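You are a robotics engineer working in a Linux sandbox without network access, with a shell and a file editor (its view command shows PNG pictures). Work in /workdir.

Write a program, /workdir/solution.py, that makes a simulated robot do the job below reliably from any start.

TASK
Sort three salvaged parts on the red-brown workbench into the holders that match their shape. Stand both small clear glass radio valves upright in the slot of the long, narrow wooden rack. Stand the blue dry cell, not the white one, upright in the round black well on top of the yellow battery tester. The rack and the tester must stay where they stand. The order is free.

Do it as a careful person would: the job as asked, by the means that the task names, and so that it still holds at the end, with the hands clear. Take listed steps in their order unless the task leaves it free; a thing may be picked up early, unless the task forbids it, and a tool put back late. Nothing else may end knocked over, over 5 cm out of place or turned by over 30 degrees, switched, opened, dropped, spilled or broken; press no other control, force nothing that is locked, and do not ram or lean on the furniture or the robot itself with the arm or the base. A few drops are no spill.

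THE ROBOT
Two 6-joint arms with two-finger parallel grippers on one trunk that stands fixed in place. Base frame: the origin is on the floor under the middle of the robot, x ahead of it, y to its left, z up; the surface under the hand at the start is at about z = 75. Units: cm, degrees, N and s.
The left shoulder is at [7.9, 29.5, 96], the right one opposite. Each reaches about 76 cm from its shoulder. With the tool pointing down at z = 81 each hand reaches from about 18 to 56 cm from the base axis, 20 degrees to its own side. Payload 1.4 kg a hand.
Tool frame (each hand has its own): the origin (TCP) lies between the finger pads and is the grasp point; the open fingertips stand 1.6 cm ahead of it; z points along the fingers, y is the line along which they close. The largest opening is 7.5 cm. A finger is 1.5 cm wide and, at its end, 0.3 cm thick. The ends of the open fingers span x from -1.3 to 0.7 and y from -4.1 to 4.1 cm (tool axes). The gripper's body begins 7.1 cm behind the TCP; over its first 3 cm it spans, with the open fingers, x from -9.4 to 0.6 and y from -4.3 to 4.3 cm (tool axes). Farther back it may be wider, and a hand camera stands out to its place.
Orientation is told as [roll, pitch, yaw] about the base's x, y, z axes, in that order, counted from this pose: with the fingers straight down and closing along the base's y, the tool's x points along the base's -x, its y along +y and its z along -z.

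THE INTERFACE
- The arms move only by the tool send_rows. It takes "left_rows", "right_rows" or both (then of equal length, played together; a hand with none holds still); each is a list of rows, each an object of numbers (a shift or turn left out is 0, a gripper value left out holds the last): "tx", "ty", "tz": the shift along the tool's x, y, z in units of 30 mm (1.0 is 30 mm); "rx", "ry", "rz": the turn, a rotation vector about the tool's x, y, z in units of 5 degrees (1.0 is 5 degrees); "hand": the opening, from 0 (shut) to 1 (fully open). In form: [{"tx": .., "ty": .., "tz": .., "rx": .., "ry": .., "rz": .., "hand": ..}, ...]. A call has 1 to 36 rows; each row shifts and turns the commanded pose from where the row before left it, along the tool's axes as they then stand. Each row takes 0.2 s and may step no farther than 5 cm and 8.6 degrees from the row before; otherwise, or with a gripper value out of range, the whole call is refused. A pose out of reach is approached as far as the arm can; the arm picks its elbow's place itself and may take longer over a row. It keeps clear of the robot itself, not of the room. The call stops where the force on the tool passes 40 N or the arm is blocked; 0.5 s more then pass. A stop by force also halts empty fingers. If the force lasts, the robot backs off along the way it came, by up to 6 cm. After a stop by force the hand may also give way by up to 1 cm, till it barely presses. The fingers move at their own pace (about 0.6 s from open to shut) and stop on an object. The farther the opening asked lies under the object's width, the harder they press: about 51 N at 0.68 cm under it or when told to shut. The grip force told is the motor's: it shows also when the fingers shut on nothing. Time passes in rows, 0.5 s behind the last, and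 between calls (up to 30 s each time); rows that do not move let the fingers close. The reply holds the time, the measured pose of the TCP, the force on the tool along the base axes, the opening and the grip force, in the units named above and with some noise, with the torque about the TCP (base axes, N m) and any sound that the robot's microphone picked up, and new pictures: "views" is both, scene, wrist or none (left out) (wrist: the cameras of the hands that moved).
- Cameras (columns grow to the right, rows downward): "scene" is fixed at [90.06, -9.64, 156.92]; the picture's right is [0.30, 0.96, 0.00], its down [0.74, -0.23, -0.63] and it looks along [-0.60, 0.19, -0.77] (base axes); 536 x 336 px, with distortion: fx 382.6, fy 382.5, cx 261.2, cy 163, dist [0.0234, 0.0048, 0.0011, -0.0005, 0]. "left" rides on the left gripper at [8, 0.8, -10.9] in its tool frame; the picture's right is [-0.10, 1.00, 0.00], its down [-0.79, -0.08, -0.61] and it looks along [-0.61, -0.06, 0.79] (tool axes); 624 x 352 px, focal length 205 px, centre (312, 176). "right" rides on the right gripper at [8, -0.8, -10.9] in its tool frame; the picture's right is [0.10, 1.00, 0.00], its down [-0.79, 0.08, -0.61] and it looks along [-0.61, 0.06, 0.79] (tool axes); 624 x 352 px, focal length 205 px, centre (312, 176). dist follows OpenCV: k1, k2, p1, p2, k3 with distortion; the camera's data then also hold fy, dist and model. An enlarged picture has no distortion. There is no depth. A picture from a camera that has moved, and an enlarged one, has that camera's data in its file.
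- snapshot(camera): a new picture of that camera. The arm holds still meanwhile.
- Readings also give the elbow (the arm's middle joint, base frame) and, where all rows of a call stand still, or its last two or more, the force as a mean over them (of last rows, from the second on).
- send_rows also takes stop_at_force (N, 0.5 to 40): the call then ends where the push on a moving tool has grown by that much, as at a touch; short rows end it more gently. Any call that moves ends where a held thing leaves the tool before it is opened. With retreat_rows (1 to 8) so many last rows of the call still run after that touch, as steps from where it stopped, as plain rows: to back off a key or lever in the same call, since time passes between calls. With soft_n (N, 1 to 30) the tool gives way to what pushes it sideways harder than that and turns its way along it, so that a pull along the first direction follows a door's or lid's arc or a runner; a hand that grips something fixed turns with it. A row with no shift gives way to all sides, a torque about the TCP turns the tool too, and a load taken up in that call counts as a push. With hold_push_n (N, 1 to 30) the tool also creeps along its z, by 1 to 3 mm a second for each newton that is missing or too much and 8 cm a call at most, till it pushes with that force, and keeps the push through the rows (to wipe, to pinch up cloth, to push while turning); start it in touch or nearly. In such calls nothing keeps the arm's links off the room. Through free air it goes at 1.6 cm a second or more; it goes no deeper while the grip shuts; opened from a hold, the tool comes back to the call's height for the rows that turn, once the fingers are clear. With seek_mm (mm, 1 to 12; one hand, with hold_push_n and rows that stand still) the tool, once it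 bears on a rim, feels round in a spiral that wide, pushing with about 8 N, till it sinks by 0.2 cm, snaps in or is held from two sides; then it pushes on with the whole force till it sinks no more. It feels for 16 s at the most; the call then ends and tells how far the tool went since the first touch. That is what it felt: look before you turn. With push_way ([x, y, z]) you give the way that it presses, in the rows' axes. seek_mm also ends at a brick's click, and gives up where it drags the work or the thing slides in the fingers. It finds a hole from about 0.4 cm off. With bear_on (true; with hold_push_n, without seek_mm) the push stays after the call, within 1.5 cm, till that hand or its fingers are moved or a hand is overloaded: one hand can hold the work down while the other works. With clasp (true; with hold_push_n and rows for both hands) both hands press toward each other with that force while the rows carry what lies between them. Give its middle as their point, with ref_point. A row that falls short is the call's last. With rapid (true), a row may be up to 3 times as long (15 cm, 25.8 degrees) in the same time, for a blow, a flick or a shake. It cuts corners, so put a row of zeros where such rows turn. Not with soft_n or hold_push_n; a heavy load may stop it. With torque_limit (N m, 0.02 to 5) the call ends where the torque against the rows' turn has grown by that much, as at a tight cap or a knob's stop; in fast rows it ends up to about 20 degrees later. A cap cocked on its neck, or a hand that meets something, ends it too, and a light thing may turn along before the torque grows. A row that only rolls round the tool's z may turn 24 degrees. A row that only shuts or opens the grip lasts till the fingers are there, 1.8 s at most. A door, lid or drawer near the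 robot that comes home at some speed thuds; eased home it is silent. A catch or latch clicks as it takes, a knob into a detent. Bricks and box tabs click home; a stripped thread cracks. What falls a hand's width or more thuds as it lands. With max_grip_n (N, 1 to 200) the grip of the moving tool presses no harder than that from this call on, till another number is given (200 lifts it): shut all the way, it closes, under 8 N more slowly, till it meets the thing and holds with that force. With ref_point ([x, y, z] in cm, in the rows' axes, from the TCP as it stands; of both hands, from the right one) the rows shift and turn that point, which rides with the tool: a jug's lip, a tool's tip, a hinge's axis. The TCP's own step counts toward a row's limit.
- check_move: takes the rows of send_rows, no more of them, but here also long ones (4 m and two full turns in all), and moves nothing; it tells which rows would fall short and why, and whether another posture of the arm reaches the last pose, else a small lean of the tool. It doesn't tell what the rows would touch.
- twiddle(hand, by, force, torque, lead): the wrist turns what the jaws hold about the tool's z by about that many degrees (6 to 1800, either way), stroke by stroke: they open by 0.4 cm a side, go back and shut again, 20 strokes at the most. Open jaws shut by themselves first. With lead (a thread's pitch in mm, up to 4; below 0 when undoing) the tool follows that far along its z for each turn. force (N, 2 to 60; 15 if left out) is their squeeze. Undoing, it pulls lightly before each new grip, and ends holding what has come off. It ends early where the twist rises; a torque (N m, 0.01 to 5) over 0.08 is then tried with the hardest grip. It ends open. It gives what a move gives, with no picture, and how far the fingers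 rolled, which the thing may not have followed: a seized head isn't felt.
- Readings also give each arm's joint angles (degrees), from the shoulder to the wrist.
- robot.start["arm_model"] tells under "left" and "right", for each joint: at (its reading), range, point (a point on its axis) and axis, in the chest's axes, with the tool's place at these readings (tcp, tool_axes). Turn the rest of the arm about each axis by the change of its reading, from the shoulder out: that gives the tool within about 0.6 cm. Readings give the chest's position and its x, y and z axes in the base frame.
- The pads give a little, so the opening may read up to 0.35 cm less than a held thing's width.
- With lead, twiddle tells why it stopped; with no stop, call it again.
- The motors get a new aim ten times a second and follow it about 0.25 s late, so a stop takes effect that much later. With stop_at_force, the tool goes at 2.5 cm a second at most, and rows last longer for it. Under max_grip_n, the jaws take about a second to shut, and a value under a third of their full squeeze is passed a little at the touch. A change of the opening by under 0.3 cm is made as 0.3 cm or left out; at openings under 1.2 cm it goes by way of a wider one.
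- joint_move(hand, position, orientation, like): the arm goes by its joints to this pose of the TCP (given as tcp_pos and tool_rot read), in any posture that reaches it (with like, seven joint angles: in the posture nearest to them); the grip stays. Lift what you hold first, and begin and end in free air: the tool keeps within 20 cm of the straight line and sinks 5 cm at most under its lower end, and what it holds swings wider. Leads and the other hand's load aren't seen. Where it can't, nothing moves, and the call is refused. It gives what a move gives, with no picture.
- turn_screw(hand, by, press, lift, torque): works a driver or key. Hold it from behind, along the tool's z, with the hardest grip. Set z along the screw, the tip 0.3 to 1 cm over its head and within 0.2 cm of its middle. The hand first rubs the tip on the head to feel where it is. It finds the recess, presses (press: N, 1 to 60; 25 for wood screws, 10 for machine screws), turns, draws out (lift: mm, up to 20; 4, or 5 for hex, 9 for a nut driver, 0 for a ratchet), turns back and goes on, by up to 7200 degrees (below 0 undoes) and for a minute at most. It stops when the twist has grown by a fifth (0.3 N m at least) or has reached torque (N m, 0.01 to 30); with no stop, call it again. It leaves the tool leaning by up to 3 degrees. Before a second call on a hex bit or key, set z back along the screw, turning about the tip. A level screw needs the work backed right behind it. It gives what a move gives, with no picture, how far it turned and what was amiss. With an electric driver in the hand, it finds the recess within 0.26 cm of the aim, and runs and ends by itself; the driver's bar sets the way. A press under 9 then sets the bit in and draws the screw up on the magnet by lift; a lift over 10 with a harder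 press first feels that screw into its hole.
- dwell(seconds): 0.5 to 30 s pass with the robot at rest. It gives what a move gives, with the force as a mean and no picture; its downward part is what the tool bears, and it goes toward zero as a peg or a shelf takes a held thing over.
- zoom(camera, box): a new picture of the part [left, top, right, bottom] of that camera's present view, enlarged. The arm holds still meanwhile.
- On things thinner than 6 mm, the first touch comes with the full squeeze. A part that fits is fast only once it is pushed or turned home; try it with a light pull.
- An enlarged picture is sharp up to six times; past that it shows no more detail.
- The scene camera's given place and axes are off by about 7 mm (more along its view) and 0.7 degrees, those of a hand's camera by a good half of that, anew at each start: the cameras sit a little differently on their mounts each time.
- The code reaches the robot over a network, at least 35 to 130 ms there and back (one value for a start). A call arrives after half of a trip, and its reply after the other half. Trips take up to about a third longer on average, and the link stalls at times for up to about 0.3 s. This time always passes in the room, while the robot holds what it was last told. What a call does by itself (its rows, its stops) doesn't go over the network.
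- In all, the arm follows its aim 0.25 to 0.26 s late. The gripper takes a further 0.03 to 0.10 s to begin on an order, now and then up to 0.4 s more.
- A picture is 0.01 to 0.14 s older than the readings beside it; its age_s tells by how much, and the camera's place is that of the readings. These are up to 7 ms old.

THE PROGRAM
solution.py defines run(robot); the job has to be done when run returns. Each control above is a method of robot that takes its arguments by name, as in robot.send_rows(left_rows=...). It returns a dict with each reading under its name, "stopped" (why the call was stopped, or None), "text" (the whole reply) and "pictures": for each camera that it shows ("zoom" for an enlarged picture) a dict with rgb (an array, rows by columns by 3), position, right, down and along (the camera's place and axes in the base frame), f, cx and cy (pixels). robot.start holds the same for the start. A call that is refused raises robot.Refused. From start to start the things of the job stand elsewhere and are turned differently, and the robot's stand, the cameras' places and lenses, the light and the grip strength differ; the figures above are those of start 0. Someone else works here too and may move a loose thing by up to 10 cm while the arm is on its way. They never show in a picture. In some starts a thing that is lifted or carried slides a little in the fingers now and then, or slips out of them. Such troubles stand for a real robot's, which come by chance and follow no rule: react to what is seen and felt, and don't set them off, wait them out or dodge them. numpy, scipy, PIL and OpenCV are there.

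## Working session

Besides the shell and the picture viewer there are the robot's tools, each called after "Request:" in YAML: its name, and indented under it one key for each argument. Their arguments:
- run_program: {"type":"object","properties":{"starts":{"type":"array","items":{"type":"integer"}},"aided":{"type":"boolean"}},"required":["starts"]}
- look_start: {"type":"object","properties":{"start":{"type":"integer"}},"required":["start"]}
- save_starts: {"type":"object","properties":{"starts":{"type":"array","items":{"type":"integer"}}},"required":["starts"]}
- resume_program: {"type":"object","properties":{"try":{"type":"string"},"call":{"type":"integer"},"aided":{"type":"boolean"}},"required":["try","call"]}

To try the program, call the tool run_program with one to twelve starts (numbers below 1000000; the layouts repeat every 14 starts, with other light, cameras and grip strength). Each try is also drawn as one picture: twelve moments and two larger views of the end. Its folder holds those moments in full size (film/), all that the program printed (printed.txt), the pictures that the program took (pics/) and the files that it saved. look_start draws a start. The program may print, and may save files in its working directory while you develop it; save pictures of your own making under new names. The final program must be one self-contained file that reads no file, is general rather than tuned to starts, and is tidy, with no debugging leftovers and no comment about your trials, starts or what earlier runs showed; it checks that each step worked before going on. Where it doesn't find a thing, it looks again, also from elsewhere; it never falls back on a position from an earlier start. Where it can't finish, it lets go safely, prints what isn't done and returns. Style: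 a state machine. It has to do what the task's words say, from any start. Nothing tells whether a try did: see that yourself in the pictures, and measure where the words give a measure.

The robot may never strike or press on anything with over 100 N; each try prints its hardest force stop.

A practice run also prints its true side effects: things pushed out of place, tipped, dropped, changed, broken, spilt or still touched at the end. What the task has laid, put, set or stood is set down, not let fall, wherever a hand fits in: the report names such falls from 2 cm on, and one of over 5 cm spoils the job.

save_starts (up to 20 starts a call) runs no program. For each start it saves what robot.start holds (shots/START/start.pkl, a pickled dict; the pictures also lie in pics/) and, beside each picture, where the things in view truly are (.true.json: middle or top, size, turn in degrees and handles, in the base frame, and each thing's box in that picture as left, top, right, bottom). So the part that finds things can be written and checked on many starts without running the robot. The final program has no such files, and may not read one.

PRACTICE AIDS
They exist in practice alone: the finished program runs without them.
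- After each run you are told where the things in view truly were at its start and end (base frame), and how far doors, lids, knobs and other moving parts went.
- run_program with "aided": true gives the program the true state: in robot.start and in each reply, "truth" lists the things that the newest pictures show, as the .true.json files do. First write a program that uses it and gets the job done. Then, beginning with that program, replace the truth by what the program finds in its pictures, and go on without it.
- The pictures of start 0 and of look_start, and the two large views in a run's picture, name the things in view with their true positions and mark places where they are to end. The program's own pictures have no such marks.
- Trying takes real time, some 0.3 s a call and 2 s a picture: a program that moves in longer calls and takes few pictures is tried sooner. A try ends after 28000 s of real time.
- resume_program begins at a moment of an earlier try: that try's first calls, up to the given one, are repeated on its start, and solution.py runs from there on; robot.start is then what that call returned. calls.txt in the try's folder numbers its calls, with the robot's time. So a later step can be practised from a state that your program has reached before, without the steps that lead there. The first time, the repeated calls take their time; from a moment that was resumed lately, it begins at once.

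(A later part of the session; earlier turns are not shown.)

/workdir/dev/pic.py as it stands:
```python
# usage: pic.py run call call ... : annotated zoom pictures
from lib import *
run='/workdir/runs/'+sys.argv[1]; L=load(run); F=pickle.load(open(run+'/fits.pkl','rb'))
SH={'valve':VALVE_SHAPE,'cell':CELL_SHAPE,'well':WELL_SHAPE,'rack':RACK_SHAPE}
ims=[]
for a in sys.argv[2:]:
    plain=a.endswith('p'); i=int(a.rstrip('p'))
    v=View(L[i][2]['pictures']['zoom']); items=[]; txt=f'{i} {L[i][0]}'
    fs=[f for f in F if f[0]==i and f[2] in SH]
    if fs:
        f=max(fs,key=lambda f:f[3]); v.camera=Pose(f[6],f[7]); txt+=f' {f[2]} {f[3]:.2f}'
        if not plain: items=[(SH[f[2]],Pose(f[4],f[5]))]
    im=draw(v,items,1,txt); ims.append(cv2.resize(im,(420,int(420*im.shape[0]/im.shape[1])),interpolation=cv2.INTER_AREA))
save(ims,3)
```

Request:
run_program:
  starts: [52,53,54,55,56,57,58,59,60,61,62,63]

```text
start 52: the program ran to its end; ended at 250 s after 216 calls; force stops 0; side effects: none; picture: runs/020_start52/film.png
truly, at the start (base frame, cm): preamp valve middle [57.9, 19.6, 77.7], turned -161.0 degrees; valve rack top [60.8, -1.4, 75.5], turned 45.0 degrees; output valve middle [50.1, 7.2, 77.7], turned -27.0 degrees; dry cell middle [37.1, -5.6, 77.4], turned 12.0 degrees; battery tester well top [53.5, -20.3, 78.0], turned -135.0 degrees; battery tester test button middle [51.1, -22.7, 78.3], slid to -0.0 (shut 0.0, open 0.2); watch head middle [36.8, -35.5, 75.9], turned -124.0 degrees; dry cell middle [47.4, -33.2, 77.4], turned -15.0 degrees; battery tester middle [54.5, -23.3, 77.3], turned -135.0 degrees; cherry bench middle drawer middle [43.6, -11.8, 64.2], slid to 0.0 (shut 0.0, open 32.0); watch head middle [31.1,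 -41.1, 75.9], turned -135.0 degrees; valve rack middle [60.8, -1.4, 75.9], turned 45.0 degrees; watch head middle [25.5, -46.8, 75.9], turned -124.0 degrees; watch bracelet middle [39.6, -44.2, 75.8], turned -47.0 degrees
truly, at the end (base frame, cm): preamp valve middle [64.1, 1.4, 78.2], turned -178.0 degrees; valve rack top [60.8, -1.4, 75.5], turned 45.0 degrees; output valve middle [58.9, -3.3, 78.2], turned -38.0 degrees; dry cell middle [53.7, -20.2, 80.4], turned -15.0 degrees; battery tester well top [53.5, -20.3, 78.0], turned -135.0 degrees; watch head middle [31.1, -41.1, 75.9], turned -135.0 degrees; watch head middle [25.5, -46.8, 75.9], turned -124.0 degrees; watch head middle [36.8, -35.5, 75.9], turned -124.0 degrees; watch tray middle [30.8, -47.7, 75.6], turned -135.0 degrees; watch bracelet middle [39.6, -44.2, 75.8], turned -47.0 degrees; watch bracelet middle [30.4, -53.4, 75.8], turned -47.0 degrees; watch head middle [19.8, -52.5, 75.9], turned -145.0 degrees; dry cell middle [47.4, -33.2, 77.4], turned -15.0 degrees; cross screwdriver middle [48.1, -52.3, 76.5], turned 50.0 degrees; battery tester test button middle [51.1, -22.7, 78.3], slid to -0.0 (shut 0.0, open 0.2); battery tester middle [54.5, -23.3, 77.3], turned -135.0 degrees
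truly, parts that move: battery tester test button slides from 0 (shut) to 2 (open) mm: -0 at the start, -0 to -0 on the way, -0 at the end; cherry bench middle drawer slides from 0 (shut) to 320 (open) mm: 0 at the start, 0 to 0 on the way, 0 at the end; cherry bench left drawer slides from 0 (shut) to 320 (open) mm: 0 at the start, 0 to 0 on the way, 0 at the end; valve tester test button slides from 0 (shut) to 2 (open) mm: -0 at the start, -0 to -0 on the way, -0 at the end
 SAGhRC SAGhRC SAGhbRC SF 217

start 53: the program ran to its end; ended at 247 s after 206 calls; force stops 0; side effects: none; picture: runs/020_start53/film.png
truly, at the start (base frame, cm): preamp valve middle [68.8, 16.6, 77.7], turned -16.0 degrees; valve rack top [60.8, 5.7, 75.5], turned 45.0 degrees; output valve middle [54.7, 11.6, 77.7], turned 82.0 degrees; dry cell middle [52.3, 5.7, 77.4], turned 71.0 degrees; battery tester well top [53.5, -13.2, 78.0], turned -135.0 degrees; watch head middle [36.8, -28.4, 75.9], turned -124.0 degrees; battery tester test button middle [51.1, -15.7, 78.3], slid to -0.0 (shut 0.0, open 0.2); dry cell middle [47.4, -26.2, 77.4], turned -15.0 degrees; watch head middle [31.1, -34.1, 75.9], turned -135.0 degrees; battery tester middle [54.4, -16.3, 77.3], turned -135.0 degrees; watch head middle [25.5, -39.7, 75.9], turned -124.0 degrees; cherry bench middle drawer middle [43.6, -4.7, 64.2], slid to 0.0 (shut 0.0, open 32.0); watch bracelet middle [39.5, -37.2, 75.8], turned -47.0 degrees; watch tray middle [30.8, -40.7, 75.6], turned -135.0 degrees; valve rack middle [60.8, 5.7, 75.9], turned 45.0 degrees
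truly, at the end (base frame, cm): preamp valve middle [63.6, 8.3, 78.2], turned -33.0 degrees; valve rack top [60.8, 5.6, 75.5], turned 45.0 degrees; output valve middle [59.1, 3.3, 78.2], turned 64.0 degrees; dry cell middle [53.7, -13.1, 80.4], turned 42.0 degrees; battery tester well top [53.5, -13.2, 78.0], turned -135.0 degrees; watch head middle [25.5, -39.7, 75.9], turned -124.0 degrees; watch head middle [31.1, -34.1, 75.9], turned -135.0 degrees; watch tray middle [30.8, -40.7, 75.6], turned -135.0 degrees; watch bracelet middle [30.3, -46.4, 75.8], turned -47.0 degrees; watch head middle [19.8, -45.4, 75.9], turned -145.0 degrees; watch bracelet middle [39.5, -37.2, 75.8], turned -47.0 degrees; watch head middle [36.8, -28.4, 75.9], turned -124.0 degrees; cross screwdriver middle [48.1, -45.3, 76.5], turned 50.0 degrees; dry cell middle [47.4, -26.2, 77.4], turned -15.0 degrees; timegrapher start button middle [29.2, -63.1, 77.8], slid to -0.0 (shut 0.0, open 0.2); camera battery middle [10.6, -57.3, 76.0], turned -115.0 degrees
truly, parts that move: battery tester test button slides from 0 (shut) to 2 (open) mm: -0 at the start, -0 to -0 on the way, -0 at the end; cherry bench middle drawer slides from 0 (shut) to 320 (open) mm: 0 at the start, 0 to 0 on the way, 0 at the end; timegrapher lift angle knob turns from 0 (shut) to 180 (open) degrees: 90 at the start, 90 to 90 on the way, 90 at the end; timegrapher start button slides from 0 (shut) to 2 (open) mm: -0 at the start, -0 to -0 on the way, -0 at the end; cherry bench left drawer slides from 0 (shut) to 320 (open) mm: 0 at the start, 0 to 0 on the way, 0 at the end
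 SAGhRC SAGhRC SAGhRC SF 207

start 54: the program ran to its end; ended at 266 s after 225 calls; force stops 0; side effects: none; picture: runs/020_start54/film.png
truly, at the start (base frame, cm): preamp valve middle [71.6, 13.8, 77.7], turned -67.0 degrees; valve rack top [64.3, 2.1, 75.5], turned 45.0 degrees; output valve middle [48.6, 6.9, 77.7], turned 96.0 degrees; dry cell middle [33.3, -7.1, 77.4], turned -135.0 degrees; battery tester well top [57.1, -16.8, 78.0], turned -135.0 degrees; watch head middle [40.3, -32.0, 75.9], turned -124.0 degrees; watch head middle [34.6, -37.6, 75.9], turned -135.0 degrees; battery tester test button middle [54.6, -19.2, 78.3], slid to -0.0 (shut 0.0, open 0.2); dry cell middle [50.9, -29.7, 77.4], turned -15.0 degrees; watch head middle [29.0, -43.3, 75.9], turned -124.0 degrees; battery tester middle [58.0, -19.8, 77.3], turned -135.0 degrees; watch bracelet middle [43.1, -40.7, 75.8], turned -47.0 degrees; watch tray middle [34.3, -44.2, 75.6], turned -135.0 degrees; cherry bench middle drawer middle [47.2, -8.3, 64.2], slid to 0.0 (shut 0.0, open 32.0)
truly, at the end (base frame, cm): preamp valve middle [65.4, 2.9, 78.2], turned -79.0 degrees; valve rack top [64.3, 2.1, 75.5], turned 45.0 degrees; output valve middle [60.9, -1.3, 78.2], turned 85.0 degrees; dry cell middle [57.3, -16.7, 80.4], turned -160.0 degrees; battery tester well top [57.1, -16.8, 78.0], turned -135.0 degrees; watch head middle [29.0, -43.3, 75.9], turned -124.0 degrees; watch head middle [34.6, -37.6, 75.9], turned -135.0 degrees; watch tray middle [34.3, -44.2, 75.6], turned -135.0 degrees; watch head middle [23.3, -48.9, 75.9], turned -145.0 degrees; watch head middle [40.3, -32.0, 75.9], turned -124.0 degrees; watch bracelet middle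 [33.9, -49.9, 75.8], turned -47.0 degrees; watch bracelet middle [43.1, -40.7, 75.8], turned -47.0 degrees; dry cell middle [50.9, -29.7, 77.4], turned -15.0 degrees; cross screwdriver middle [51.6, -48.8, 76.5], turned 50.0 degrees; camera battery middle [14.1, -60.8, 76.0], turned -115.0 degrees; timegrapher start button middle [32.7, -66.7, 77.8], slid to -0.0 (shut 0.0, open 0.2)
truly, parts that move: battery tester test button slides from 0 (shut) to 2 (open) mm: -0 at the start, -0 to -0 on the way, -0 at the end; cherry bench middle drawer slides from 0 (shut) to 320 (open) mm: 0 at the start, 0 to 0 on the way, 0 at the end; timegrapher start button slides from 0 (shut) to 2 (open) mm: -0 at the start, -0 to -0 on the way, -0 at the end; cherry bench left drawer slides from 0 (shut) to 320 (open) mm: 0 at the start, 0 to 0 on the way, 0 at the end
 SAGhRC SAGhRC SAGhRC SF 226

start 55: the program ran to its end; ended at 240 s after 239 calls; force stops 0; side effects: none; picture: runs/020_start55/film.png
truly, at the start (base frame, cm): preamp valve middle [67.8, 11.0, 77.7], turned 37.0 degrees; valve rack top [57.3, -4.9, 75.5], turned 45.0 degrees; output valve middle [43.2, -10.9, 77.7], turned -93.0 degrees; dry cell middle [46.8, -8.5, 77.4], turned 41.0 degrees; battery tester well top [50.0, -23.8, 78.0], turned -135.0 degrees; battery tester test button middle [47.5, -26.3, 78.3], slid to -0.0 (shut 0.0, open 0.2); battery tester middle [50.9, -26.8, 77.3], turned -135.0 degrees; watch head middle [33.2, -39.0, 75.9], turned -124.0 degrees; dry cell middle [43.9, -36.8, 77.4], turned -15.0 degrees; cherry bench middle drawer middle [40.1, -15.3, 64.2], slid to 0.0 (shut 0.0, open 32.0); watch head middle [27.6, -44.7, 75.9], turned -135.0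 degrees; valve rack middle [57.3, -4.9, 75.9], turned 45.0 degrees; watch bracelet middle [36.0, -47.8, 75.8], turned -47.0 degrees; fuzz circuit board clamped in its holder middle [65.1, -12.7, 76.6], turned -135.0 degrees; watch head middle [21.9, -50.3, 75.9], turned -124.0 degrees; watch tray middle [27.2, -51.3, 75.6], turned -135.0 degrees
truly, at the end (base frame, cm): preamp valve middle [60.2, -2.3, 78.2], turned 25.0 degrees; valve rack top [57.3, -4.9, 75.5], turned 45.0 degrees; output valve middle [55.3, -7.0, 78.2], turned -95.0 degrees; dry cell middle [50.1, -23.8, 80.4], turned 46.0 degrees; battery tester well top [50.0, -23.8, 78.0], turned -135.0 degrees; watch head middle [33.2, -39.0, 75.9], turned -124.0 degrees; watch head middle [27.6, -44.7, 75.9], turned -135.0 degrees; watch bracelet middle [36.0, -47.8, 75.8], turned -47.0 degrees; dry cell middle [43.9, -36.8, 77.4], turned -15.0 degrees; watch head middle [21.9, -50.3, 75.9], turned -124.0 degrees; watch tray middle [27.2, -51.3, 75.6], turned -135.0 degrees; watch bracelet middle [26.8, -57.0, 75.8], turned -47.0 degrees; battery tester test button middle [47.5, -26.3, 78.3], slid to -0.0 (shut 0.0, open 0.2); watch head middle [16.3, -56.0, 75.9], turned -145.0 degrees; battery tester middle [50.9, -26.8, 77.3], turned -135.0 degrees; cross screwdriver middle [44.6, -55.8, 76.5], turned 50.0 degrees
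truly, parts that move: battery tester test button slides from 0 (shut) to 2 (open) mm: -0 at the start, -0 to -0 on the way, -0 at the end; cherry bench middle drawer slides from 0 (shut) to 320 (open) mm: 0 at the start, 0 to 0 on the way, 0 at the end; valve tester test button slides from 0 (shut) to 2 (open) mm: -0 at the start, -0 to -0 on the way, -0 at the end; record cleaner fluid pump slides from 0 (shut) to 8 (open) mm: -0 at the start, -0 to -0 on the way, -0 at the end; cherry bench left drawer slides from 0 (shut) to 320 (open) mm: 0 at the start, 0 to 0 on the way, 0 at the end
 SAGhRC SAGhbRC SAGhRC SF 240

start 56: the program ran to its end; ended at 226 s after 202 calls; force stops 0; side effects: none; picture: runs/020_start56/film.png
truly, at the start (base frame, cm): preamp valve middle [59.3, 22.8, 77.7], turned -111.0 degrees; valve rack top [57.3, 2.1, 75.5], turned 45.0 degrees; output valve middle [47.5, 20.8, 77.7], turned -166.0 degrees; dry cell middle [28.0, 2.5, 77.4], turned -133.0 degrees; battery tester well top [50.0, -16.8, 78.0], turned -135.0 degrees; battery tester test button middle [47.5, -19.2, 78.3], slid to -0.0 (shut 0.0, open 0.2); watch head middle [33.2, -32.0, 75.9], turned -124.0 degrees; battery tester middle [50.9, -19.8, 77.3], turned -135.0 degrees; dry cell middle [43.8, -29.7, 77.4], turned -15.0 degrees; cherry bench middle drawer middle [40.1, -8.3, 64.2], slid to 0.0 (shut 0.0, open 32.0); watch head middle [27.6, -37.6, 75.9], turned -135.0 degrees; valve rack middle [57.3, 2.1, 75.9], turned 45.0 degrees; watch bracelet middle [36.0, -40.7, 75.8], turned -47.0 degrees; watch head middle [21.9, -43.3, 75.9], turned -124.0 degrees; watch tray middle [27.2, -44.2, 75.6], turned -135.0 degrees; fuzz circuit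 board clamped in its holder middle [65.1, -5.7, 76.6], turned -135.0 degrees
truly, at the end (base frame, cm): preamp valve middle [60.6, 5.3, 78.2], turned -129.0 degrees; valve rack top [57.3, 2.1, 75.5], turned 45.0 degrees; output valve middle [55.4, 0.2, 78.2], turned 175.0 degrees; dry cell middle [50.2, -16.7, 80.4], turned -170.0 degrees; battery tester well top [50.0, -16.8, 78.0], turned -135.0 degrees; watch head middle [27.6, -37.6, 75.9], turned -135.0 degrees; watch head middle [21.9, -43.3, 75.9], turned -124.0 degrees; watch head middle [33.2, -32.0, 75.9], turned -124.0 degrees; watch tray middle [27.2, -44.2, 75.6], turned -135.0 degrees; watch bracelet middle [36.0, -40.7, 75.8], turned -47.0 degrees; watch bracelet middle [26.8, -49.9, 75.8], turned -47.0 degrees; dry cell middle [43.8, -29.7, 77.4], turned -15.0 degrees; watch head middle [16.3, -48.9, 75.9], turned -145.0 degrees; cross screwdriver middle [44.5, -48.8, 76.5], turned 50.0 degrees; battery tester test button middle [47.5, -19.2, 78.3], slid to -0.0 (shut 0.0, open 0.2); timegrapher start button middle [25.7, -66.7, 77.8], slid to -0.0 (shut 0.0, open 0.2)
truly, parts that move: battery tester test button slides from 0 (shut) to 2 (open) mm: -0 at the start, -0 to -0 on the way, -0 at the end; cherry bench middle drawer slides from 0 (shut) to 320 (open) mm: 0 at the start, 0 to 0 on the way, 0 at the end; ultrasonic cleaner start button slides from 0 (shut) to 2 (open) mm: -0 at the start, -0 to -0 on the way, -0 at the end; timegrapher start button slides from 0 (shut) to 2 (open) mm: -0 at the start, -0 to -0 on the way, -0 at the end
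 SAGhRC SAGhbRC SAGhRC SF 203

start 57: the program ran to its end; ended at 249 s after 239 calls; force stops 0; side effects: none; picture: runs/020_start57/film.png
truly, at the start (base frame, cm): preamp valve middle [47.1, 19.5, 77.7], turned 53.0 degrees; valve rack top [60.8, 5.7, 75.5], turned 45.0 degrees; output valve middle [44.8, 1.1, 77.7], turned -174.0 degrees; dry cell middle [39.5, -9.6, 77.4], turned 6.0 degrees; battery tester well top [53.5, -13.2, 78.0], turned -135.0 degrees; watch head middle [36.8, -28.4, 75.9], turned -124.0 degrees; battery tester test button middle [51.1, -15.7, 78.3], slid to -0.0 (shut 0.0, open 0.2); dry cell middle [47.4, -26.2, 77.4], turned -15.0 degrees; watch head middle [31.1, -34.1, 75.9], turned -135.0 degrees; battery tester middle [54.4, -16.3, 77.3], turned -135.0 degrees; watch bracelet middle [39.5, -37.2, 75.8], turned -47.0 degrees; watch tray middle [30.8, -40.7, 75.6], turned -135.0 degrees; watch head middle [25.5, -39.7, 75.9], turned -124.0 degrees; cherry bench middle drawer middle [43.6, -4.7, 64.2], slid to 0.0 (shut 0.0, open 32.0); watch bracelet middle [30.3, -46.4, 75.8], turned -47.0 degrees; cross screwdriver middle [48.1, -45.3, 76.5], turned 50.0 degrees
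truly, at the end (base frame, cm): preamp valve middle [64.2, 9.1, 78.2], turned 51.0 degrees; valve rack top [60.8, 5.7, 75.5], turned 45.0 degrees; output valve middle [58.9, 3.4, 78.2], turned -164.0 degrees; dry cell middle [53.7, -13.1, 80.4], turned -7.0 degrees; battery tester well top [53.5, -13.2, 78.0], turned -135.0 degrees; watch head middle [25.5, -39.7, 75.9], turned -124.0 degrees; watch head middle [31.1, -34.1, 75.9], turned -135.0 degrees; watch tray middle [30.8, -40.7, 75.6], turned -135.0 degrees; watch bracelet middle [30.3, -46.4, 75.8], turned -47.0 degrees; watch head middle [19.8, -45.4, 75.9], turned -145.0 degrees; watch bracelet middle [39.5, -37.2, 75.8], turned -47.0 degrees; watch head middle [36.8, -28.4, 75.9], turned -124.0 degrees; cross screwdriver middle [48.1, -45.3, 76.5], turned 50.0 degrees; dry cell middle [47.4, -26.2, 77.4], turned -15.0 degrees; timegrapher start button middle [29.2, -63.1, 77.8], slid to -0.0 (shut 0.0, open 0.2); camera battery middle [10.6, -57.3, 76.0], turned -115.0 degrees
truly, parts that move: battery tester test button slides from 0 (shut) to 2 (open) mm: -0 at the start, -0 to -0 on the way, -0 at the end; cherry bench middle drawer slides from 0 (shut) to 320 (open) mm: 0 at the start, 0 to 0 on the way, 0 at the end; timegrapher lift angle knob turns from 0 (shut) to 180 (open) degrees: 90 at the start, 90 to 90 on the way, 90 at the end; timegrapher start button slides from 0 (shut) to 2 (open) mm: -0 at the start, -0 to -0 on the way, -0 at the end
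 SHAGhRC SHAGhbRC SAGhRC SF 240

start 58: the program ran to its end; ended at 243 s after 227 calls; force stops 0; side effects: none; picture: runs/020_start58/film.png
truly, at the start (base frame, cm): preamp valve middle [49.5, 2.0, 77.7], turned -95.0 degrees; valve rack top [53.7, -1.4, 75.5], turned 45.0 degrees; output valve middle [38.7, -2.2, 77.7], turned -111.0 degrees; dry cell middle [32.1, -5.4, 77.4], turned 150.0 degrees; battery tester well top [46.5, -20.3, 78.0], turned -135.0 degrees; battery tester test button middle [44.0, -22.8, 78.3], slid to -0.0 (shut 0.0, open 0.2); dry cell middle [40.3, -33.2, 77.4], turned -15.0 degrees; battery tester middle [47.4, -23.3, 77.3], turned -135.0 degrees; watch head middle [29.7, -35.5, 75.9], turned -124.0 degrees; watch head middle [24.0, -41.2, 75.9], turned -135.0 degrees; watch bracelet middle [32.5, -44.2, 75.8], turned -47.0 degrees; valve rack middle [53.7, -1.4, 75.9], turned 45.0 degrees; cherry bench middle drawer middle [36.6, -11.8, 64.2], slid to 0.0 (shut 0.0, open 32.0); watch tray middle [23.7, -47.7, 75.6], turned -135.0 degrees; fuzz circuit board clamped in its holder middle [61.5, -9.2, 76.6], turned -135.0 degrees; watch head middle [18.4, -46.8, 75.9], turned -124.0 degrees
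truly, at the end (base frame, cm): preamp valve middle [57.1, 1.4, 78.2], turned -78.0 degrees; valve rack top [53.7, -1.4, 75.5], turned 45.0 degrees; output valve middle [51.3, -3.9, 78.2], turned -120.0 degrees; dry cell middle [46.4, -20.3, 80.4], turned 118.0 degrees; battery tester well top [46.4, -20.3, 78.0], turned -135.0 degrees; watch head middle [29.7, -35.5, 75.9], turned -124.0 degrees; watch head middle [24.0, -41.2, 75.9], turned -135.0 degrees; watch bracelet middle [32.5, -44.2, 75.8], turned -47.0 degrees; dry cell middle [40.3, -33.2, 77.4], turned -15.0 degrees; watch tray middle [23.7, -47.7, 75.6], turned -135.0 degrees; watch head middle [18.4, -46.8, 75.9], turned -124.0 degrees; watch bracelet middle [23.3, -53.4, 75.8], turned -47.0 degrees; cross screwdriver middle [41.0, -52.3, 76.5], turned 50.0 degrees; battery tester test button middle [44.0, -22.8, 78.3], slid to -0.0 (shut 0.0, open 0.2); watch head middle [12.7, -52.5, 75.9], turned -145.0 degrees; battery tester middle [47.4, -23.3, 77.3], turned -135.0 degrees
truly, parts that move: battery tester test button slides from 0 (shut) to 2 (open) mm: -0 at the start, -0 to -0 on the way, -0 at the end; cherry bench middle drawer slides from 0 (shut) to 320 (open) mm: 0 at the start, 0 to 0 on the way, 0 at the end
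 SHAGhRC SHAGhRC SHAGhRC SF 228

start 59: the program ran to its end; ended at 219 s after 202 calls; force stops 0; side effects: none; picture: runs/020_start59/film.png
truly, at the start (base frame, cm): preamp valve middle [52.5, 13.8, 77.7], turned 145.0 degrees; valve rack top [60.8, 5.7, 75.5], turned 45.0 degrees; output valve middle [48.1, 5.4, 77.7], turned 52.0 degrees; dry cell middle [42.4, -9.9, 77.4], turned -45.0 degrees; battery tester well top [53.5, -13.2, 78.0], turned -135.0 degrees; battery tester test button middle [51.1, -15.7, 78.3], slid to -0.0 (shut 0.0, open 0.2); watch head middle [36.8, -28.4, 75.9], turned -124.0 degrees; dry cell middle [47.4, -26.2, 77.4], turned -15.0 degrees; battery tester middle [54.4, -16.3, 77.3], turned -135.0 degrees; watch head middle [31.1, -34.1, 75.9], turned -135.0 degrees; watch bracelet middle [39.5, -37.2, 75.8], turned -47.0 degrees; cherry bench middle drawer middle [43.6, -4.7, 64.2], slid to 0.0 (shut 0.0, open 32.0); watch head middle [25.5, -39.7, 75.9], turned -124.0 degrees; watch tray middle [30.8, -40.7, 75.6], turned -135.0 degrees; valve rack middle [60.8, 5.7, 75.9], turned 45.0 degrees; watch bracelet middle [30.3, -46.4, 75.8], turned -47.0 degrees
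truly, at the end (base frame, cm): preamp valve middle [64.5, 8.8, 78.2], turned 145.0 degrees; valve rack top [60.8, 5.7, 75.5], turned 45.0 degrees; output valve middle [59.3, 3.6, 78.2], turned 56.0 degrees; dry cell middle [53.7, -13.2, 80.4], turned -55.0 degrees; battery tester well top [53.5, -13.2, 78.0], turned -135.0 degrees; watch head middle [25.5, -39.7, 75.9], turned -124.0 degrees; watch head middle [31.1, -34.1, 75.9], turned -135.0 degrees; watch tray middle [30.8, -40.7, 75.6], turned -135.0 degrees; watch bracelet middle [30.3, -46.4, 75.8], turned -47.0 degrees; watch head middle [19.8, -45.4, 75.9], turned -145.0 degrees; watch bracelet middle [39.5, -37.2, 75.8], turned -47.0 degrees; watch head middle [36.8, -28.4, 75.9], turned -124.0 degrees; cross screwdriver middle [48.1, -45.3, 76.5], turned 50.0 degrees; dry cell middle [47.4, -26.2, 77.4], turned -15.0 degrees; timegrapher start button middle [29.2, -63.1, 77.8], slid to -0.0 (shut 0.0, open 0.2); camera battery middle [10.6, -57.3, 76.0], turned -115.0 degrees
truly, parts that move: battery tester test button slides from 0 (shut) to 2 (open) mm: -0 at the start, -0 to -0 on the way, -0 at the end; cherry bench middle drawer slides from 0 (shut) to 320 (open) mm: 0 at the start, 0 to 0 on the way, 0 at the end; timegrapher lift angle knob turns from 0 (shut) to 180 (open) degrees: 90 at the start, 90 to 90 on the way, 90 at the end; ultrasonic cleaner start button slides from 0 (shut) to 2 (open) mm: -0 at the start, -0 to -0 on the way, -0 at the end; timegrapher start button slides from 0 (shut) to 2 (open) mm: -0 at the start, -0 to -0 on the way, -0 at the end
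 SAGhRC SAGhRC SAGhRC SF 203

start 60: the program ran to its end; ended at 263 s after 241 calls; force stops 0; side effects: none; picture: runs/020_start60/film.png
truly, at the start (base frame, cm): preamp valve middle [71.3, 16.6, 77.7], turned 28.0 degrees; valve rack top [60.8, 5.7, 75.5], turned 45.0 degrees; output valve middle [46.6, 17.8, 77.7], turned -124.0 degrees; dry cell middle [41.7, -13.1, 77.4], turned 148.0 degrees; battery tester well top [53.5, -13.2, 78.0], turned -135.0 degrees; watch head middle [36.8, -28.4, 75.9], turned -124.0 degrees; battery tester test button middle [51.1, -15.7, 78.3], slid to -0.0 (shut 0.0, open 0.2); dry cell middle [47.4, -26.1, 77.4], turned -15.0 degrees; watch head middle [31.1, -34.1, 75.9], turned -135.0 degrees; battery tester middle [54.5, -16.2, 77.3], turned -135.0 degrees; watch bracelet middle [39.6, -37.1, 75.8], turned -47.0 degrees; watch head middle [25.5, -39.7, 75.9], turned -124.0 degrees; watch tray middle [30.8, -40.6, 75.6], turned -135.0 degrees; cherry bench middle drawer middle [43.6, -4.7, 64.2], slid to 0.0 (shut 0.0, open 32.0); watch bracelet middle [30.4, -46.3, 75.8], turned -47.0 degrees; watch head middle [19.8, -45.4, 75.9], turned -145.0 degrees
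truly, at the end (base frame, cm): preamp valve middle [64.8, 9.3, 78.2], turned 22.0 degrees; valve rack top [60.9, 5.5, 75.5], turned 45.0 degrees; output valve middle [59.2, 3.6, 78.2], turned -134.0 degrees; dry cell middle [53.6, -13.1, 80.4], turned 142.0 degrees; battery tester well top [53.5, -13.2, 78.0], turned -135.0 degrees; watch head middle [25.5, -39.7, 75.9], turned -124.0 degrees; watch head middle [31.1, -34.1, 75.9], turned -135.0 degrees; watch tray middle [30.8, -40.6, 75.6], turned -135.0 degrees; watch bracelet middle [30.4, -46.3, 75.8], turned -47.0 degrees; watch head middle [19.8, -45.4, 75.9], turned -145.0 degrees; watch bracelet middle [39.6, -37.1, 75.8], turned -47.0 degrees; watch head middle [36.8, -28.4, 75.9], turned -124.0 degrees; cross screwdriver middle [48.1, -45.2, 76.5], turned 50.0 degrees; dry cell middle [47.4, -26.1, 77.4], turned -15.0 degrees; timegrapher start button middle [29.2, -63.1, 77.8], slid to -0.0 (shut 0.0, open 0.2); camera battery middle [10.6, -57.3, 76.0], turned -115.0 degrees
truly, parts that move: battery tester test button slides from 0 (shut) to 2 (open) mm: -0 at the start, -0 to -0 on the way, -0 at the end; cherry bench middle drawer slides from 0 (shut) to 320 (open) mm: 0 at the start, 0 to 0 on the way, 0 at the end; timegrapher lift angle knob turns from 0 (shut) to 180 (open) degrees: 90 at the start, 90 to 90 on the way, 90 at the end; timegrapher start button slides from 0 (shut) to 2 (open) mm: -0 at the start, -0 to -0 on the way, -0 at the end; cherry bench left drawer slides from 0 (shut) to 320 (open) mm: 0 at the start, 0 to 0 on the way, 0 at the end
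 SAGhRC SAGhbRC SAGhbRC SF 242

start 61: the program ran to its end; ended at 226 s after 217 calls; force stops 0; side effects: none; picture: runs/020_start61/film.png
truly, at the start (base frame, cm): preamp valve middle [55.5, 24.1, 77.7], turned 40.0 degrees; valve rack top [64.3, 9.2, 75.5], turned 45.0 degrees; output valve middle [55.4, 16.0, 77.7], turned 161.0 degrees; dry cell middle [39.9, -10.5, 77.4], turned 134.0 degrees; battery tester well top [57.1, -9.7, 78.0], turned -135.0 degrees; watch head middle [40.3, -24.9, 75.9], turned -124.0 degrees; watch head middle [34.6, -30.5, 75.9], turned -135.0 degrees; battery tester test button middle [54.6, -12.2, 78.3], slid to -0.0 (shut 0.0, open 0.2); dry cell middle [50.9, -22.6, 77.4], turned -15.0 degrees; battery tester middle [58.0, -12.7, 77.3], turned -135.0 degrees; watch bracelet middle [43.1, -33.6, 75.8], turned -47.0 degrees; watch head middle [29.0, -36.2, 75.9], turned -124.0 degrees; watch tray middle [34.3, -37.1, 75.6], turned -135.0 degrees; cherry bench middle drawer middle [47.2, -1.2, 64.2], slid to 0.0 (shut 0.0, open 32.0); watch bracelet middle [33.9, -42.8, 75.8], turned -47.0 degrees; watch head middle [23.3, -41.9, 75.9], turned -145.0 degrees
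truly, at the end (base frame, cm): preamp valve middle [62.9, 7.3, 78.2], turned 24.0 degrees; valve rack top [64.3, 9.2, 75.5], turned 45.0 degrees; output valve middle [68.3, 13.1, 78.2], turned 156.0 degrees; dry cell middle [57.2, -9.6, 80.4], turned 121.0 degrees; battery tester well top [57.1, -9.7, 78.0], turned -135.0 degrees; watch head middle [29.0, -36.2, 75.9], turned -124.0 degrees; watch head middle [23.3, -41.9, 75.9], turned -145.0 degrees; watch tray middle [34.3, -37.1, 75.6], turned -135.0 degrees; watch bracelet middle [33.9, -42.8, 75.8], turned -47.0 degrees; watch head middle [34.6, -30.5, 75.9], turned -135.0 degrees; watch bracelet middle [43.1, -33.6, 75.8], turned -47.0 degrees; watch head middle [40.3, -24.9, 75.9], turned -124.0 degrees; timegrapher start button middle [32.7, -59.6, 77.8], slid to -0.0 (shut 0.0, open 0.2); camera battery middle [14.1, -53.7, 76.0], turned -115.0 degrees; cross screwdriver middle [51.6, -41.7, 76.5], turned 50.0 degrees; timegrapher lift angle knob middle [28.8, -63.4, 78.3], turned to 90.0 degrees (shut 0.0, open 180.0)
truly, parts that move: battery tester test button slides from 0 (shut) to 2 (open) mm: -0 at the start, -0 to -0 on the way, -0 at the end; cherry bench middle drawer slides from 0 (shut) to 320 (open) mm: 0 at the start, 0 to 0 on the way, 0 at the end; ultrasonic cleaner start button slides from 0 (shut) to 2 (open) mm: -0 at the start, -0 to -0 on the way, -0 at the end; timegrapher start button slides from 0 (shut) to 2 (open) mm: -0 at the start, -0 to -0 on the way, -0 at the end; timegrapher lift angle knob turns from 0 (shut) to 180 (open) degrees: 90 at the start, 90 to 90 on the way, 90 at the end
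 SAGhRC SAGhRC SAGhRC SF 218

start 62: the program ran to its end; ended at 221 s after 205 calls; force stops 0; side effects: none; picture: runs/020_start62/film.png
truly, at the start (base frame, cm): preamp valve middle [49.4, 9.4, 77.7], turned -169.0 degrees; valve rack top [57.3, -4.9, 75.5], turned 45.0 degrees; output valve middle [46.1, 5.2, 77.7], turned 105.0 degrees; dry cell middle [48.2, -15.0, 77.4], turned -40.0 degrees; battery tester well top [50.0, -23.8, 78.0], turned -135.0 degrees; battery tester test button middle [47.5, -26.3, 78.3], slid to -0.0 (shut 0.0, open 0.2); battery tester middle [50.9, -26.9, 77.3], turned -135.0 degrees; dry cell middle [43.8, -36.8, 77.4], turned -15.0 degrees; watch head middle [33.2, -39.0, 75.9], turned -124.0 degrees; watch head middle [27.6, -44.7, 75.9], turned -135.0 degrees; watch bracelet middle [36.0, -47.8, 75.8], turned -47.0 degrees; cherry bench middle drawer middle [40.1, -15.3, 64.2], slid to 0.0 (shut 0.0, open 32.0); valve rack middle [57.3, -4.9, 75.9], turned 45.0 degrees; fuzz circuit board clamped in its holder middle [65.1, -12.7, 76.6], turned -135.0 degrees; watch tray middle [27.2, -51.3, 75.6], turned -135.0 degrees; watch head middle [21.9, -50.3, 75.9], turned -124.0 degrees
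truly, at the end (base frame, cm): preamp valve middle [60.2, -2.6, 78.2], turned -174.0 degrees; valve rack top [57.3, -4.9, 75.5], turned 45.0 degrees; output valve middle [55.6, -6.6, 78.2], turned 89.0 degrees; dry cell middle [50.0, -23.7, 80.4], turned -86.0 degrees; battery tester well top [50.0, -23.8, 78.0], turned -135.0 degrees; watch head middle [33.2, -39.0, 75.9], turned -124.0 degrees; watch head middle [27.6, -44.7, 75.9], turned -135.0 degrees; watch bracelet middle [36.0, -47.8, 75.8], turned -47.0 degrees; dry cell middle [43.8, -36.8, 77.4], turned -15.0 degrees; watch head middle [21.9, -50.3, 75.9], turned -124.0 degrees; watch tray middle [27.2, -51.3, 75.6], turned -135.0 degrees; watch bracelet middle [26.8, -57.0, 75.8], turned -47.0 degrees; battery tester test button middle [47.5, -26.3, 78.3], slid to -0.0 (shut 0.0, open 0.2); watch head middle [16.3, -56.0, 75.9], turned -145.0 degrees; cross screwdriver middle [44.5, -55.9, 76.5], turned 50.0 degrees; battery tester middle [50.9, -26.9, 77.3], turned -135.0 degrees
truly, parts that move: battery tester test button slides from 0 (shut) to 2 (open) mm: -0 at the start, -0 to -0 on the way, -0 at the end; cherry bench middle drawer slides from 0 (shut) to 320 (open) mm: 0 at the start, 0 to 0 on the way, 0 at the end; cherry bench left drawer slides from 0 (shut) to 320 (open) mm: 0 at the start, 0 to 0 on the way, 0 at the end; valve tester test button slides from 0 (shut) to 2 (open) mm: -0 at the start, -0 to -0 on the way, -0 at the end
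 SAGhRC SAGhRC SAGhRC SF 206

start 63: the program ran to its end; ended at 243 s after 213 calls; force stops 0; side effects: none; picture: runs/020_start63/film.png
truly, at the start (base frame, cm): preamp valve middle [54.2, 19.7, 77.7], turned -76.0 degrees; valve rack top [53.7, -1.4, 75.5], turned 45.0 degrees; output valve middle [47.1, 10.5, 77.7], turned 91.0 degrees; dry cell middle [33.2, -2.8, 77.4], turned 91.0 degrees; battery tester well top [46.5, -20.3, 78.0], turned -135.0 degrees; battery tester test button middle [44.0, -22.8, 78.3], slid to -0.0 (shut 0.0, open 0.2); battery tester middle [47.4, -23.3, 77.3], turned -135.0 degrees; dry cell middle [40.3, -33.2, 77.4], turned -15.0 degrees; watch head middle [29.7, -35.5, 75.9], turned -124.0 degrees; cherry bench middle drawer middle [36.6, -11.8, 64.2], slid to 0.0 (shut 0.0, open 32.0); valve rack middle [53.7, -1.4, 75.9], turned 45.0 degrees; watch head middle [24.0, -41.2, 75.9], turned -135.0 degrees; watch bracelet middle [32.5, -44.2, 75.8], turned -47.0 degrees; fuzz circuit board clamped in its holder middle [61.5, -9.2, 76.6], turned -135.0 degrees; watch tray middle [23.7, -47.7, 75.6], turned -135.0 degrees; watch head middle [18.4, -46.8, 75.9], turned -124.0 degrees
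truly, at the end (base frame, cm): preamp valve middle [52.3, -3.3, 78.2], turned -98.0 degrees; valve rack top [53.7, -1.4, 75.5], turned 45.0 degrees; output valve middle [57.6, 2.1, 78.2], turned 88.0 degrees; dry cell middle [46.6, -20.2, 80.4], turned 58.0 degrees; battery tester well top [46.5, -20.3, 78.0], turned -135.0 degrees; watch head middle [29.7, -35.5, 75.9], turned -124.0 degrees; watch head middle [24.0, -41.2, 75.9], turned -135.0 degrees; watch bracelet middle [32.5, -44.2, 75.8], turned -47.0 degrees; dry cell middle [40.3, -33.2, 77.4], turned -15.0 degrees; watch tray middle [23.7, -47.7, 75.6], turned -135.0 degrees; watch head middle [18.4, -46.8, 75.9], turned -124.0 degrees; watch bracelet middle [23.3, -53.4, 75.8], turned -47.0 degrees; battery tester test button middle [44.0, -22.8, 78.3], slid to -0.0 (shut 0.0, open 0.2); cross screwdriver middle [41.0, -52.3, 76.5], turned 50.0 degrees; battery tester middle [47.4, -23.3, 77.3], turned -135.0 degrees; ultrasonic cleaner start button middle [47.5, -57.4, 78.2], slid to -0.0 (shut 0.0, open 0.2)
truly, parts that move: battery tester test button slides from 0 (shut) to 2 (open) mm: -0 at the start, -0 to -0 on the way, -0 at the end; cherry bench middle drawer slides from 0 (shut) to 320 (open) mm: 0 at the start, 0 to 0 on the way, 0 at the end; ultrasonic cleaner start button slides from 0 (shut) to 2 (open) mm: -0 at the start, -0 to -0 on the way, -0 at the end; cherry bench left drawer slides from 0 (shut) to 320 (open) mm: 0 at the start, 0 to 0 on the way, 0 at the end
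 SHAGhRC SHAGhRC SAGhRC SF 214
```

```bash
cd /workdir/dev; python3 ev2.py '020_*'; python3 - <<'E'
import numpy as np
# true end places from the run report: rack middle, two valves
E={52:((60.8,-1.4),(64.1,1.4),(58.9,-3.3)),53:((60.8,5.6),(63.6,8.3),(59.1,3.3)),54:((64.3,2.1),(65.4,2.9),(60.9,-1.3)),55:((57.3,-4.9),(60.2,-2.3),(55.3,-7.0)),56:((57.3,2.1),(60.6,5.3),(55.4,.2)),57:((60.8,5.7),(64.2,9.1),(58.9,3.4)),58:((53.7,-1.4),(57.1,1.4),(51.3,-3.9)),59:((60.8,5.7),(64.5,8.8),(59.3,3.6)),60:((60.9,5.5),(64.8,9.3),(59.2,3.6)),61:((64.3,9.2),(62.9,7.3),(68.3,13.1)),62:((57.3,-4.9),(60.2,-2.6),(55.6,-6.6)),63:((53.7,-1.4),(52.3,-3.3),(57.6,2.1))}
R=np.array([[1,1],[-1,1]])/2**.5
for s,(r,a,b) in E.items(): print(s,[(R@(np.array(v)-r)).round(1).tolist() for v in (a,b)])
E
rm -f ../runs/020_start5*/log.pkl; sed -n 60,175p ../src/h_job.py
```

```text
020_start53 slide@166 CARRY [ 0.   0.1 -0.4] 2deg
020_start57 slide@201 CARRY [0.6 0.  0.7] 2deg
020_start60 slide@186 CARRY [-2.2 -0.   0.1] 4deg; slide@189 CARRY [ 0.5  0.  -1.1] 2deg
020_start61 slide@103 CARRY [0.6 0.  0.7] 2deg
12 runs
52 [[4.3, -0.4], [-2.7, -0.0]]
53 [[3.9, -0.1], [-2.8, -0.4]]
54 [[1.3, -0.2], [-4.8, -0.0]]
55 [[3.9, -0.2], [-2.9, -0.1]]
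56 [[4.6, -0.1], [-2.7, -0.0]]
57 [[4.8, -0.0], [-3.0, -0.3]]
58 [[4.4, -0.4], [-3.5, -0.1]]
59 [[4.8, -0.4], [-2.5, -0.4]]
60 [[5.4, -0.1], [-2.5, -0.1]]
61 [[-2.3, -0.4], [5.6, -0.1]]
62 [[3.7, -0.4], [-2.4, -0.0]]
63 [[-2.3, -0.4], [5.2, -0.3]]
        """Count a step that failed, shun its pose from now on, and go on from a safe state."""
        self.setbacks += 1
        if pose is not None:
            self.shunned.append((self.move.arm, pose))
        if self.load and self.load.present():
            return State.PUT_BACK
        return State.RELEASE if self.descent else State.SURVEY

    # ---- finding things and planning

    def undone(self, kind):
        return WANTED[kind] - sum(move.confirmed and move.part.kind is kind for move in self.made)

    def missing(self, kind):
        return self.undone(kind) - sum(thing.kind is kind for thing in self.holders + self.loose)

    def lacking(self, kinds):
        return [kind for kind in kinds if self.missing(kind) > 0]

    def placed(self):
        return [move.result() for move in self.made]

    def planner(self):
        things = self.holders + self.loose + self.placed() + self.bystanders
        return Planner(self.arms, things, self.bare, self.shunned)

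    def park(self, but=None):
        for arm in self.arms:
            if arm is not but:
                arm.park()

    def find(self, kind, camera, view, count):
        """Things of a kind that are no phantoms; a part must also stand apart from the others."""
        known = [thing.pose.p for thing in self.phantoms if thing.kind is kind]
        if kind not in HOLDER_OF.values():
            known += [point for thing in self.holders + self.loose for point in thing.tops()]
        return recognise(kind, camera, view, self.places, count, known)

    def take_stock(self, camera, holder_kinds):
        """Add what a camera shows of these holders, and of the parts that are still missing."""
        view = camera.overview(self.places)
        for holder in (holder for kind in holder_kinds for holder in self.find(kind, camera, view, 1)):
            if camera is not self.scene:
                self.tie_in(holder)
            self.adopt(holder)
        for kind in self.lacking(HOLDER_OF):
            self.loose += self.find(kind, camera, view, self.missing(kind))
        return view

    def adopt(self, holder):
        """Go by a holder's newest pose; if it was moved, the parts in it went along."""
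        self.holders = [other for other in self.holders if other.kind is not holder.kind] + [holder]
        for move in (move for move in self.made if move.holder.kind is holder.kind):
            move.seat[0] *= np.sign(move.holder.pose.R[:, 0] @ holder.pose.R[:, 0])
            move.holder = holder

    def tie_in(self, holder):
        """Place a holder that a hand camera found as the scene camera places its neighbours."""
        kind = holder.kind
        view = self.scene.look(holder.pose(kind.hull(4.0)))
        match = view.seek(kind.shape, holder.pose, 4.0, grid([0], [0], [-4, 0, 4]), [3, 3, 0.4])
        if match.score > 0.7 * kind.least_score:
            ray = match.pose.p - view.camera.p
            holder.pose = levelled(match.pose.shifted(ray * (kind.level - match.pose.p[2]) / ray[2]), kind.level)

    def refute(self, thing, pose):
        """Give up a thing that the hand camera did not find on its way to this pose."""
        self.phantoms.append(thing)
        self.holders = [holder for holder in self.holders if holder is not thing]
        return self.setback(pose)

    def survey(self):
        """Find the holders and the loose parts afresh with the scene camera."""
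        self.load, self.loose = None, []
        if self.setbacks > MOST_SETBACKS or not any(self.undone(kind) for kind in HOLDER_OF):
            return State.FINISH
        self.park()
        view = self.take_stock(self.scene, [holder for kind, holder in HOLDER_OF.items() if self.undone(kind)])
        self.bystanders = self.find(WHITE_CELL, self.scene, view, 1)
        shown = self.places[view.inside(view.project(self.places), 40)]
        self.bare = shown[[is_bare(view, place) for place in shown]]
        return State.SEARCH if self.lacking(WANTED) else State.PLAN

    def search(self):
        """Look over the bench with the hand cameras for what the scene camera missed."""
        for bearing, arm in product((-25, 15, -60), self.arms):
            if self.lacking(WANTED):
                self.park(but=arm)
                yaw = bearing * arm.sign
                arm.travel(Pose(arm.linkage.base + turn(yaw * UP) @ [35, 0, 1], tool_rotation(yaw, 22)),
                           opening=FULL_OPENING, step=2.0, rest=10)
                self.take_stock(arm, self.lacking(HOLDER_OF.values()))
        return State.PLAN

    def plan(self):
        """Choose the next move. A seat is free again once its part has turned up elsewhere.
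        With no move left, the phantoms get another chance."""
        self.made = [move for move in self.made if move.confirmed or self.missing(move.part.kind) > 0]
        self.move = self.planner().best(self.loose)
        if self.move.cost < np.inf:
            return State.APPROACH
        self.phantoms, self.dead_ends = [], self.dead_ends + 1
        return State.SURVEY if self.dead_ends < MOST_DEAD_ENDS else State.FINISH

    # ---- taking a part

    def approach(self):
        """Bring the hand camera to the part and find it, telling it from a twin nearby."""
        arm, part = self.move.arm, self.move.part
        self.park(but=arm)
        goal = lookout(arm, self.move.pick, part, CRUISE_Z)
        if not arm.travel(goal, opening=2 * part.kind.radius + SPARE_OPENING, rest=8):
            return self.setback(self.move.pick)
        arm.calibrate()
        self.seen = sight(arm, part.kind, part.pose, 4.0)
        for twin in self.loose + self.placed() + self.bystanders:
```

```bash
cd /workdir; grep -E "^\[(17[4-9]|18[0-9]|19[0-9]) " runs/020_start60/trace.txt | grep -v "fit rack" | cut -c1-130; cd dev; python3 pic.py 020_start60 182 186 186p 189 189p 192
```

```text
[174   192]        seek valve 0.75 [71.8  16.22 75.95] d [-0.23 -0.13  0.01] tilt 4.11
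[175   194]    nudge True [-0.18 -0.22  0.53] got [-0.78 -0.05 -0.7 ] F [-4.7  1.  -1.7]
[176   194]        seek valve 0.75 [71.78 16.16 76.04] d [-0.02 -0.06  0.09] tilt 4.15
[177   195]    nudge True [ 0.52 -0.2   1.28] got [ 0.63 -0.21  1.89] F [-7.2  1.8  0.2]
[178   195]        seek valve 0.77 [72.01 16.19 75.99] d [ 0.23  0.03 -0.05] tilt 3.88
[179   197]    nudge True [ 0.1   0.07 -0.69] got [ 0.17  0.   -0.26] F [ 3.8 -0.2  0.7]
[180   197]        seek valve 0.73 [72.1  16.21 75.96] d [ 0.09  0.02 -0.03] tilt 3.80
[181   198]    nudge True [-0.05  0.12 -0.46] got [-0.12  0.19 -0.32] F [-10.    1.1   1.3]
[182   198]        seek valve 0.73 [72.02 16.33 75.95] d [-0.08  0.12 -0.01] tilt 3.83
[182   198] == GRASP
[183   201]    grip (0,) 2.00
[183   201] == CARRY
[184   203]    nudge True [0. 0. 1.] got [ 0.41 -0.12  2.12] F [-14.8   3.4   1.2]
[185   206]    travel left True [69.38 16.62 88.55] err [-0.09  0.   -1.65]
[186   206]        fit valve 0.25 [2.98 0.   2.81] d [0.09 0.   0.06] tilt 134.76
[186   206]        seek valve 0.51 [ 0.68 -0.02  2.83] d [-2.21 -0.02  0.08] tilt 130.72
[186   206]        seek valve 0.55 [ 1.06 -0.02  2.45] d [-1.83 -0.02 -0.29] tilt 121.30
[186   206]     held [ 0.68 -0.02  2.83] dtilt 4.11 sunk  open 2.00
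[188   218]    travel left True [47.24 15.3  88.55] err [-0.18  0.23  0.24]
[189   218]        fit valve 0.49 [ 0.68 -0.01  2.8 ] d [ 0.    0.   -0.02] tilt 130.74
[189   218]        seek valve 0.70 [ 1.14 -0.    1.74] d [ 0.46  0.01 -1.09] tilt 136.73
[189   218]        seek valve 0.71 [ 1.14 -0.    1.73] d [ 0.46  0.01 -1.1 ] tilt 137.33
[189   218]     held [ 1.14 -0.    1.74] dtilt 1.94 sunk  open 2.00
[190   218]        seek rack 0.80 [61.82  5.34 76.79] d [ 0.87 -0.78  1.79] tilt 4.42
[190   218] == HOVER
[192   229]    travel left True [64.22  8.43 83.42] err [ 0.17 -0.31  1.73]
[193   229]        fit valve 0.68 [ 1.15 -0.01  1.73] d [ 0.01 -0.01 -0.01] tilt 136.84
[193   229]        seek valve 0.69 [ 1.15 -0.01  1.73] d [ 0.01 -0.01 -0.01] tilt 136.98
[193   229]        seek valve 0.68 [ 1.15 -0.01  1.72] d [ 0.01 -0.01 -0.02] tilt 137.54
[193   229]     held [ 1.15 -0.01  1.73] dtilt 2.04 sunk -2.35 open 2.00
[194   229]        seek rack 0.84 [61.62  5.25 75.61] d [-0.2  -0.09 -1.18] tilt 4.65
[194   229]     measure True h 5.40 miss [ 0.   -0.66] pressed 0.00 bias [0. 0. 0.]
[194   229] == ALIGN
[195   231]    nudge True [-0.39  0.5  -1.01] got [-0.52  0.44 -1.11] F [-1.   0.9  1.1]
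[196   231]        fit valve 0.68 [1.14 0.   1.74] d [-0.01  0.02  0.  ] tilt 137.01
[196   231]        seek valve 0.68 [1.14 0.01 1.74] d [-0.01  0.02  0.  ] tilt 137.27
[196   231]        seek valve 0.68 [1.14 0.01 1.75] d [-0.01  0.02  0.01] tilt 136.61
[196   231]     held [1.14 0.   1.74] dtilt 2.24 sunk -4.25 open 2.00
[197   231]        seek rack 0.85 [61.52  5.19 75.63] d [-0.11 -0.07  0.02] tilt 4.79
[197   231]     measure True h 4.31 miss [ 0.   -0.05] pressed 0 bias [0. 0. 0.]
[197   231] == ALIGN
[198   232]    nudge True [ 0.04  0.07 -1.  ] got [-0.2   0.19 -1.16] F [-3.2  1.   1.1]
[199   232]        fit valve 0.69 [1.13 0.01 1.74] d [-0.  0.  0.] tilt 137.19
[199   232]        seek valve 0.69 [1.13 0.01 1.74] d [-0.01  0.   -0.  ] tilt 137.41
[199   232]        seek valve 0.68 [1.13 0.01 1.74] d [-0.01  0.   -0.  ] tilt 137.93
[199   232]     held [1.13 0.01 1.74] dtilt 2.41 sunk -3.16 open 2.00Traceback (most recent call last):
  File "/workdir/dev/pic.py", line 8, in <module>
    v=View(L[i][2]['pictures']['zoom']); items=[]; txt=f'{i} {L[i][0]}'
           ~~~~~~~~~~~~~~~~~~~^^^^^^^^
KeyError: 'zoom'
```

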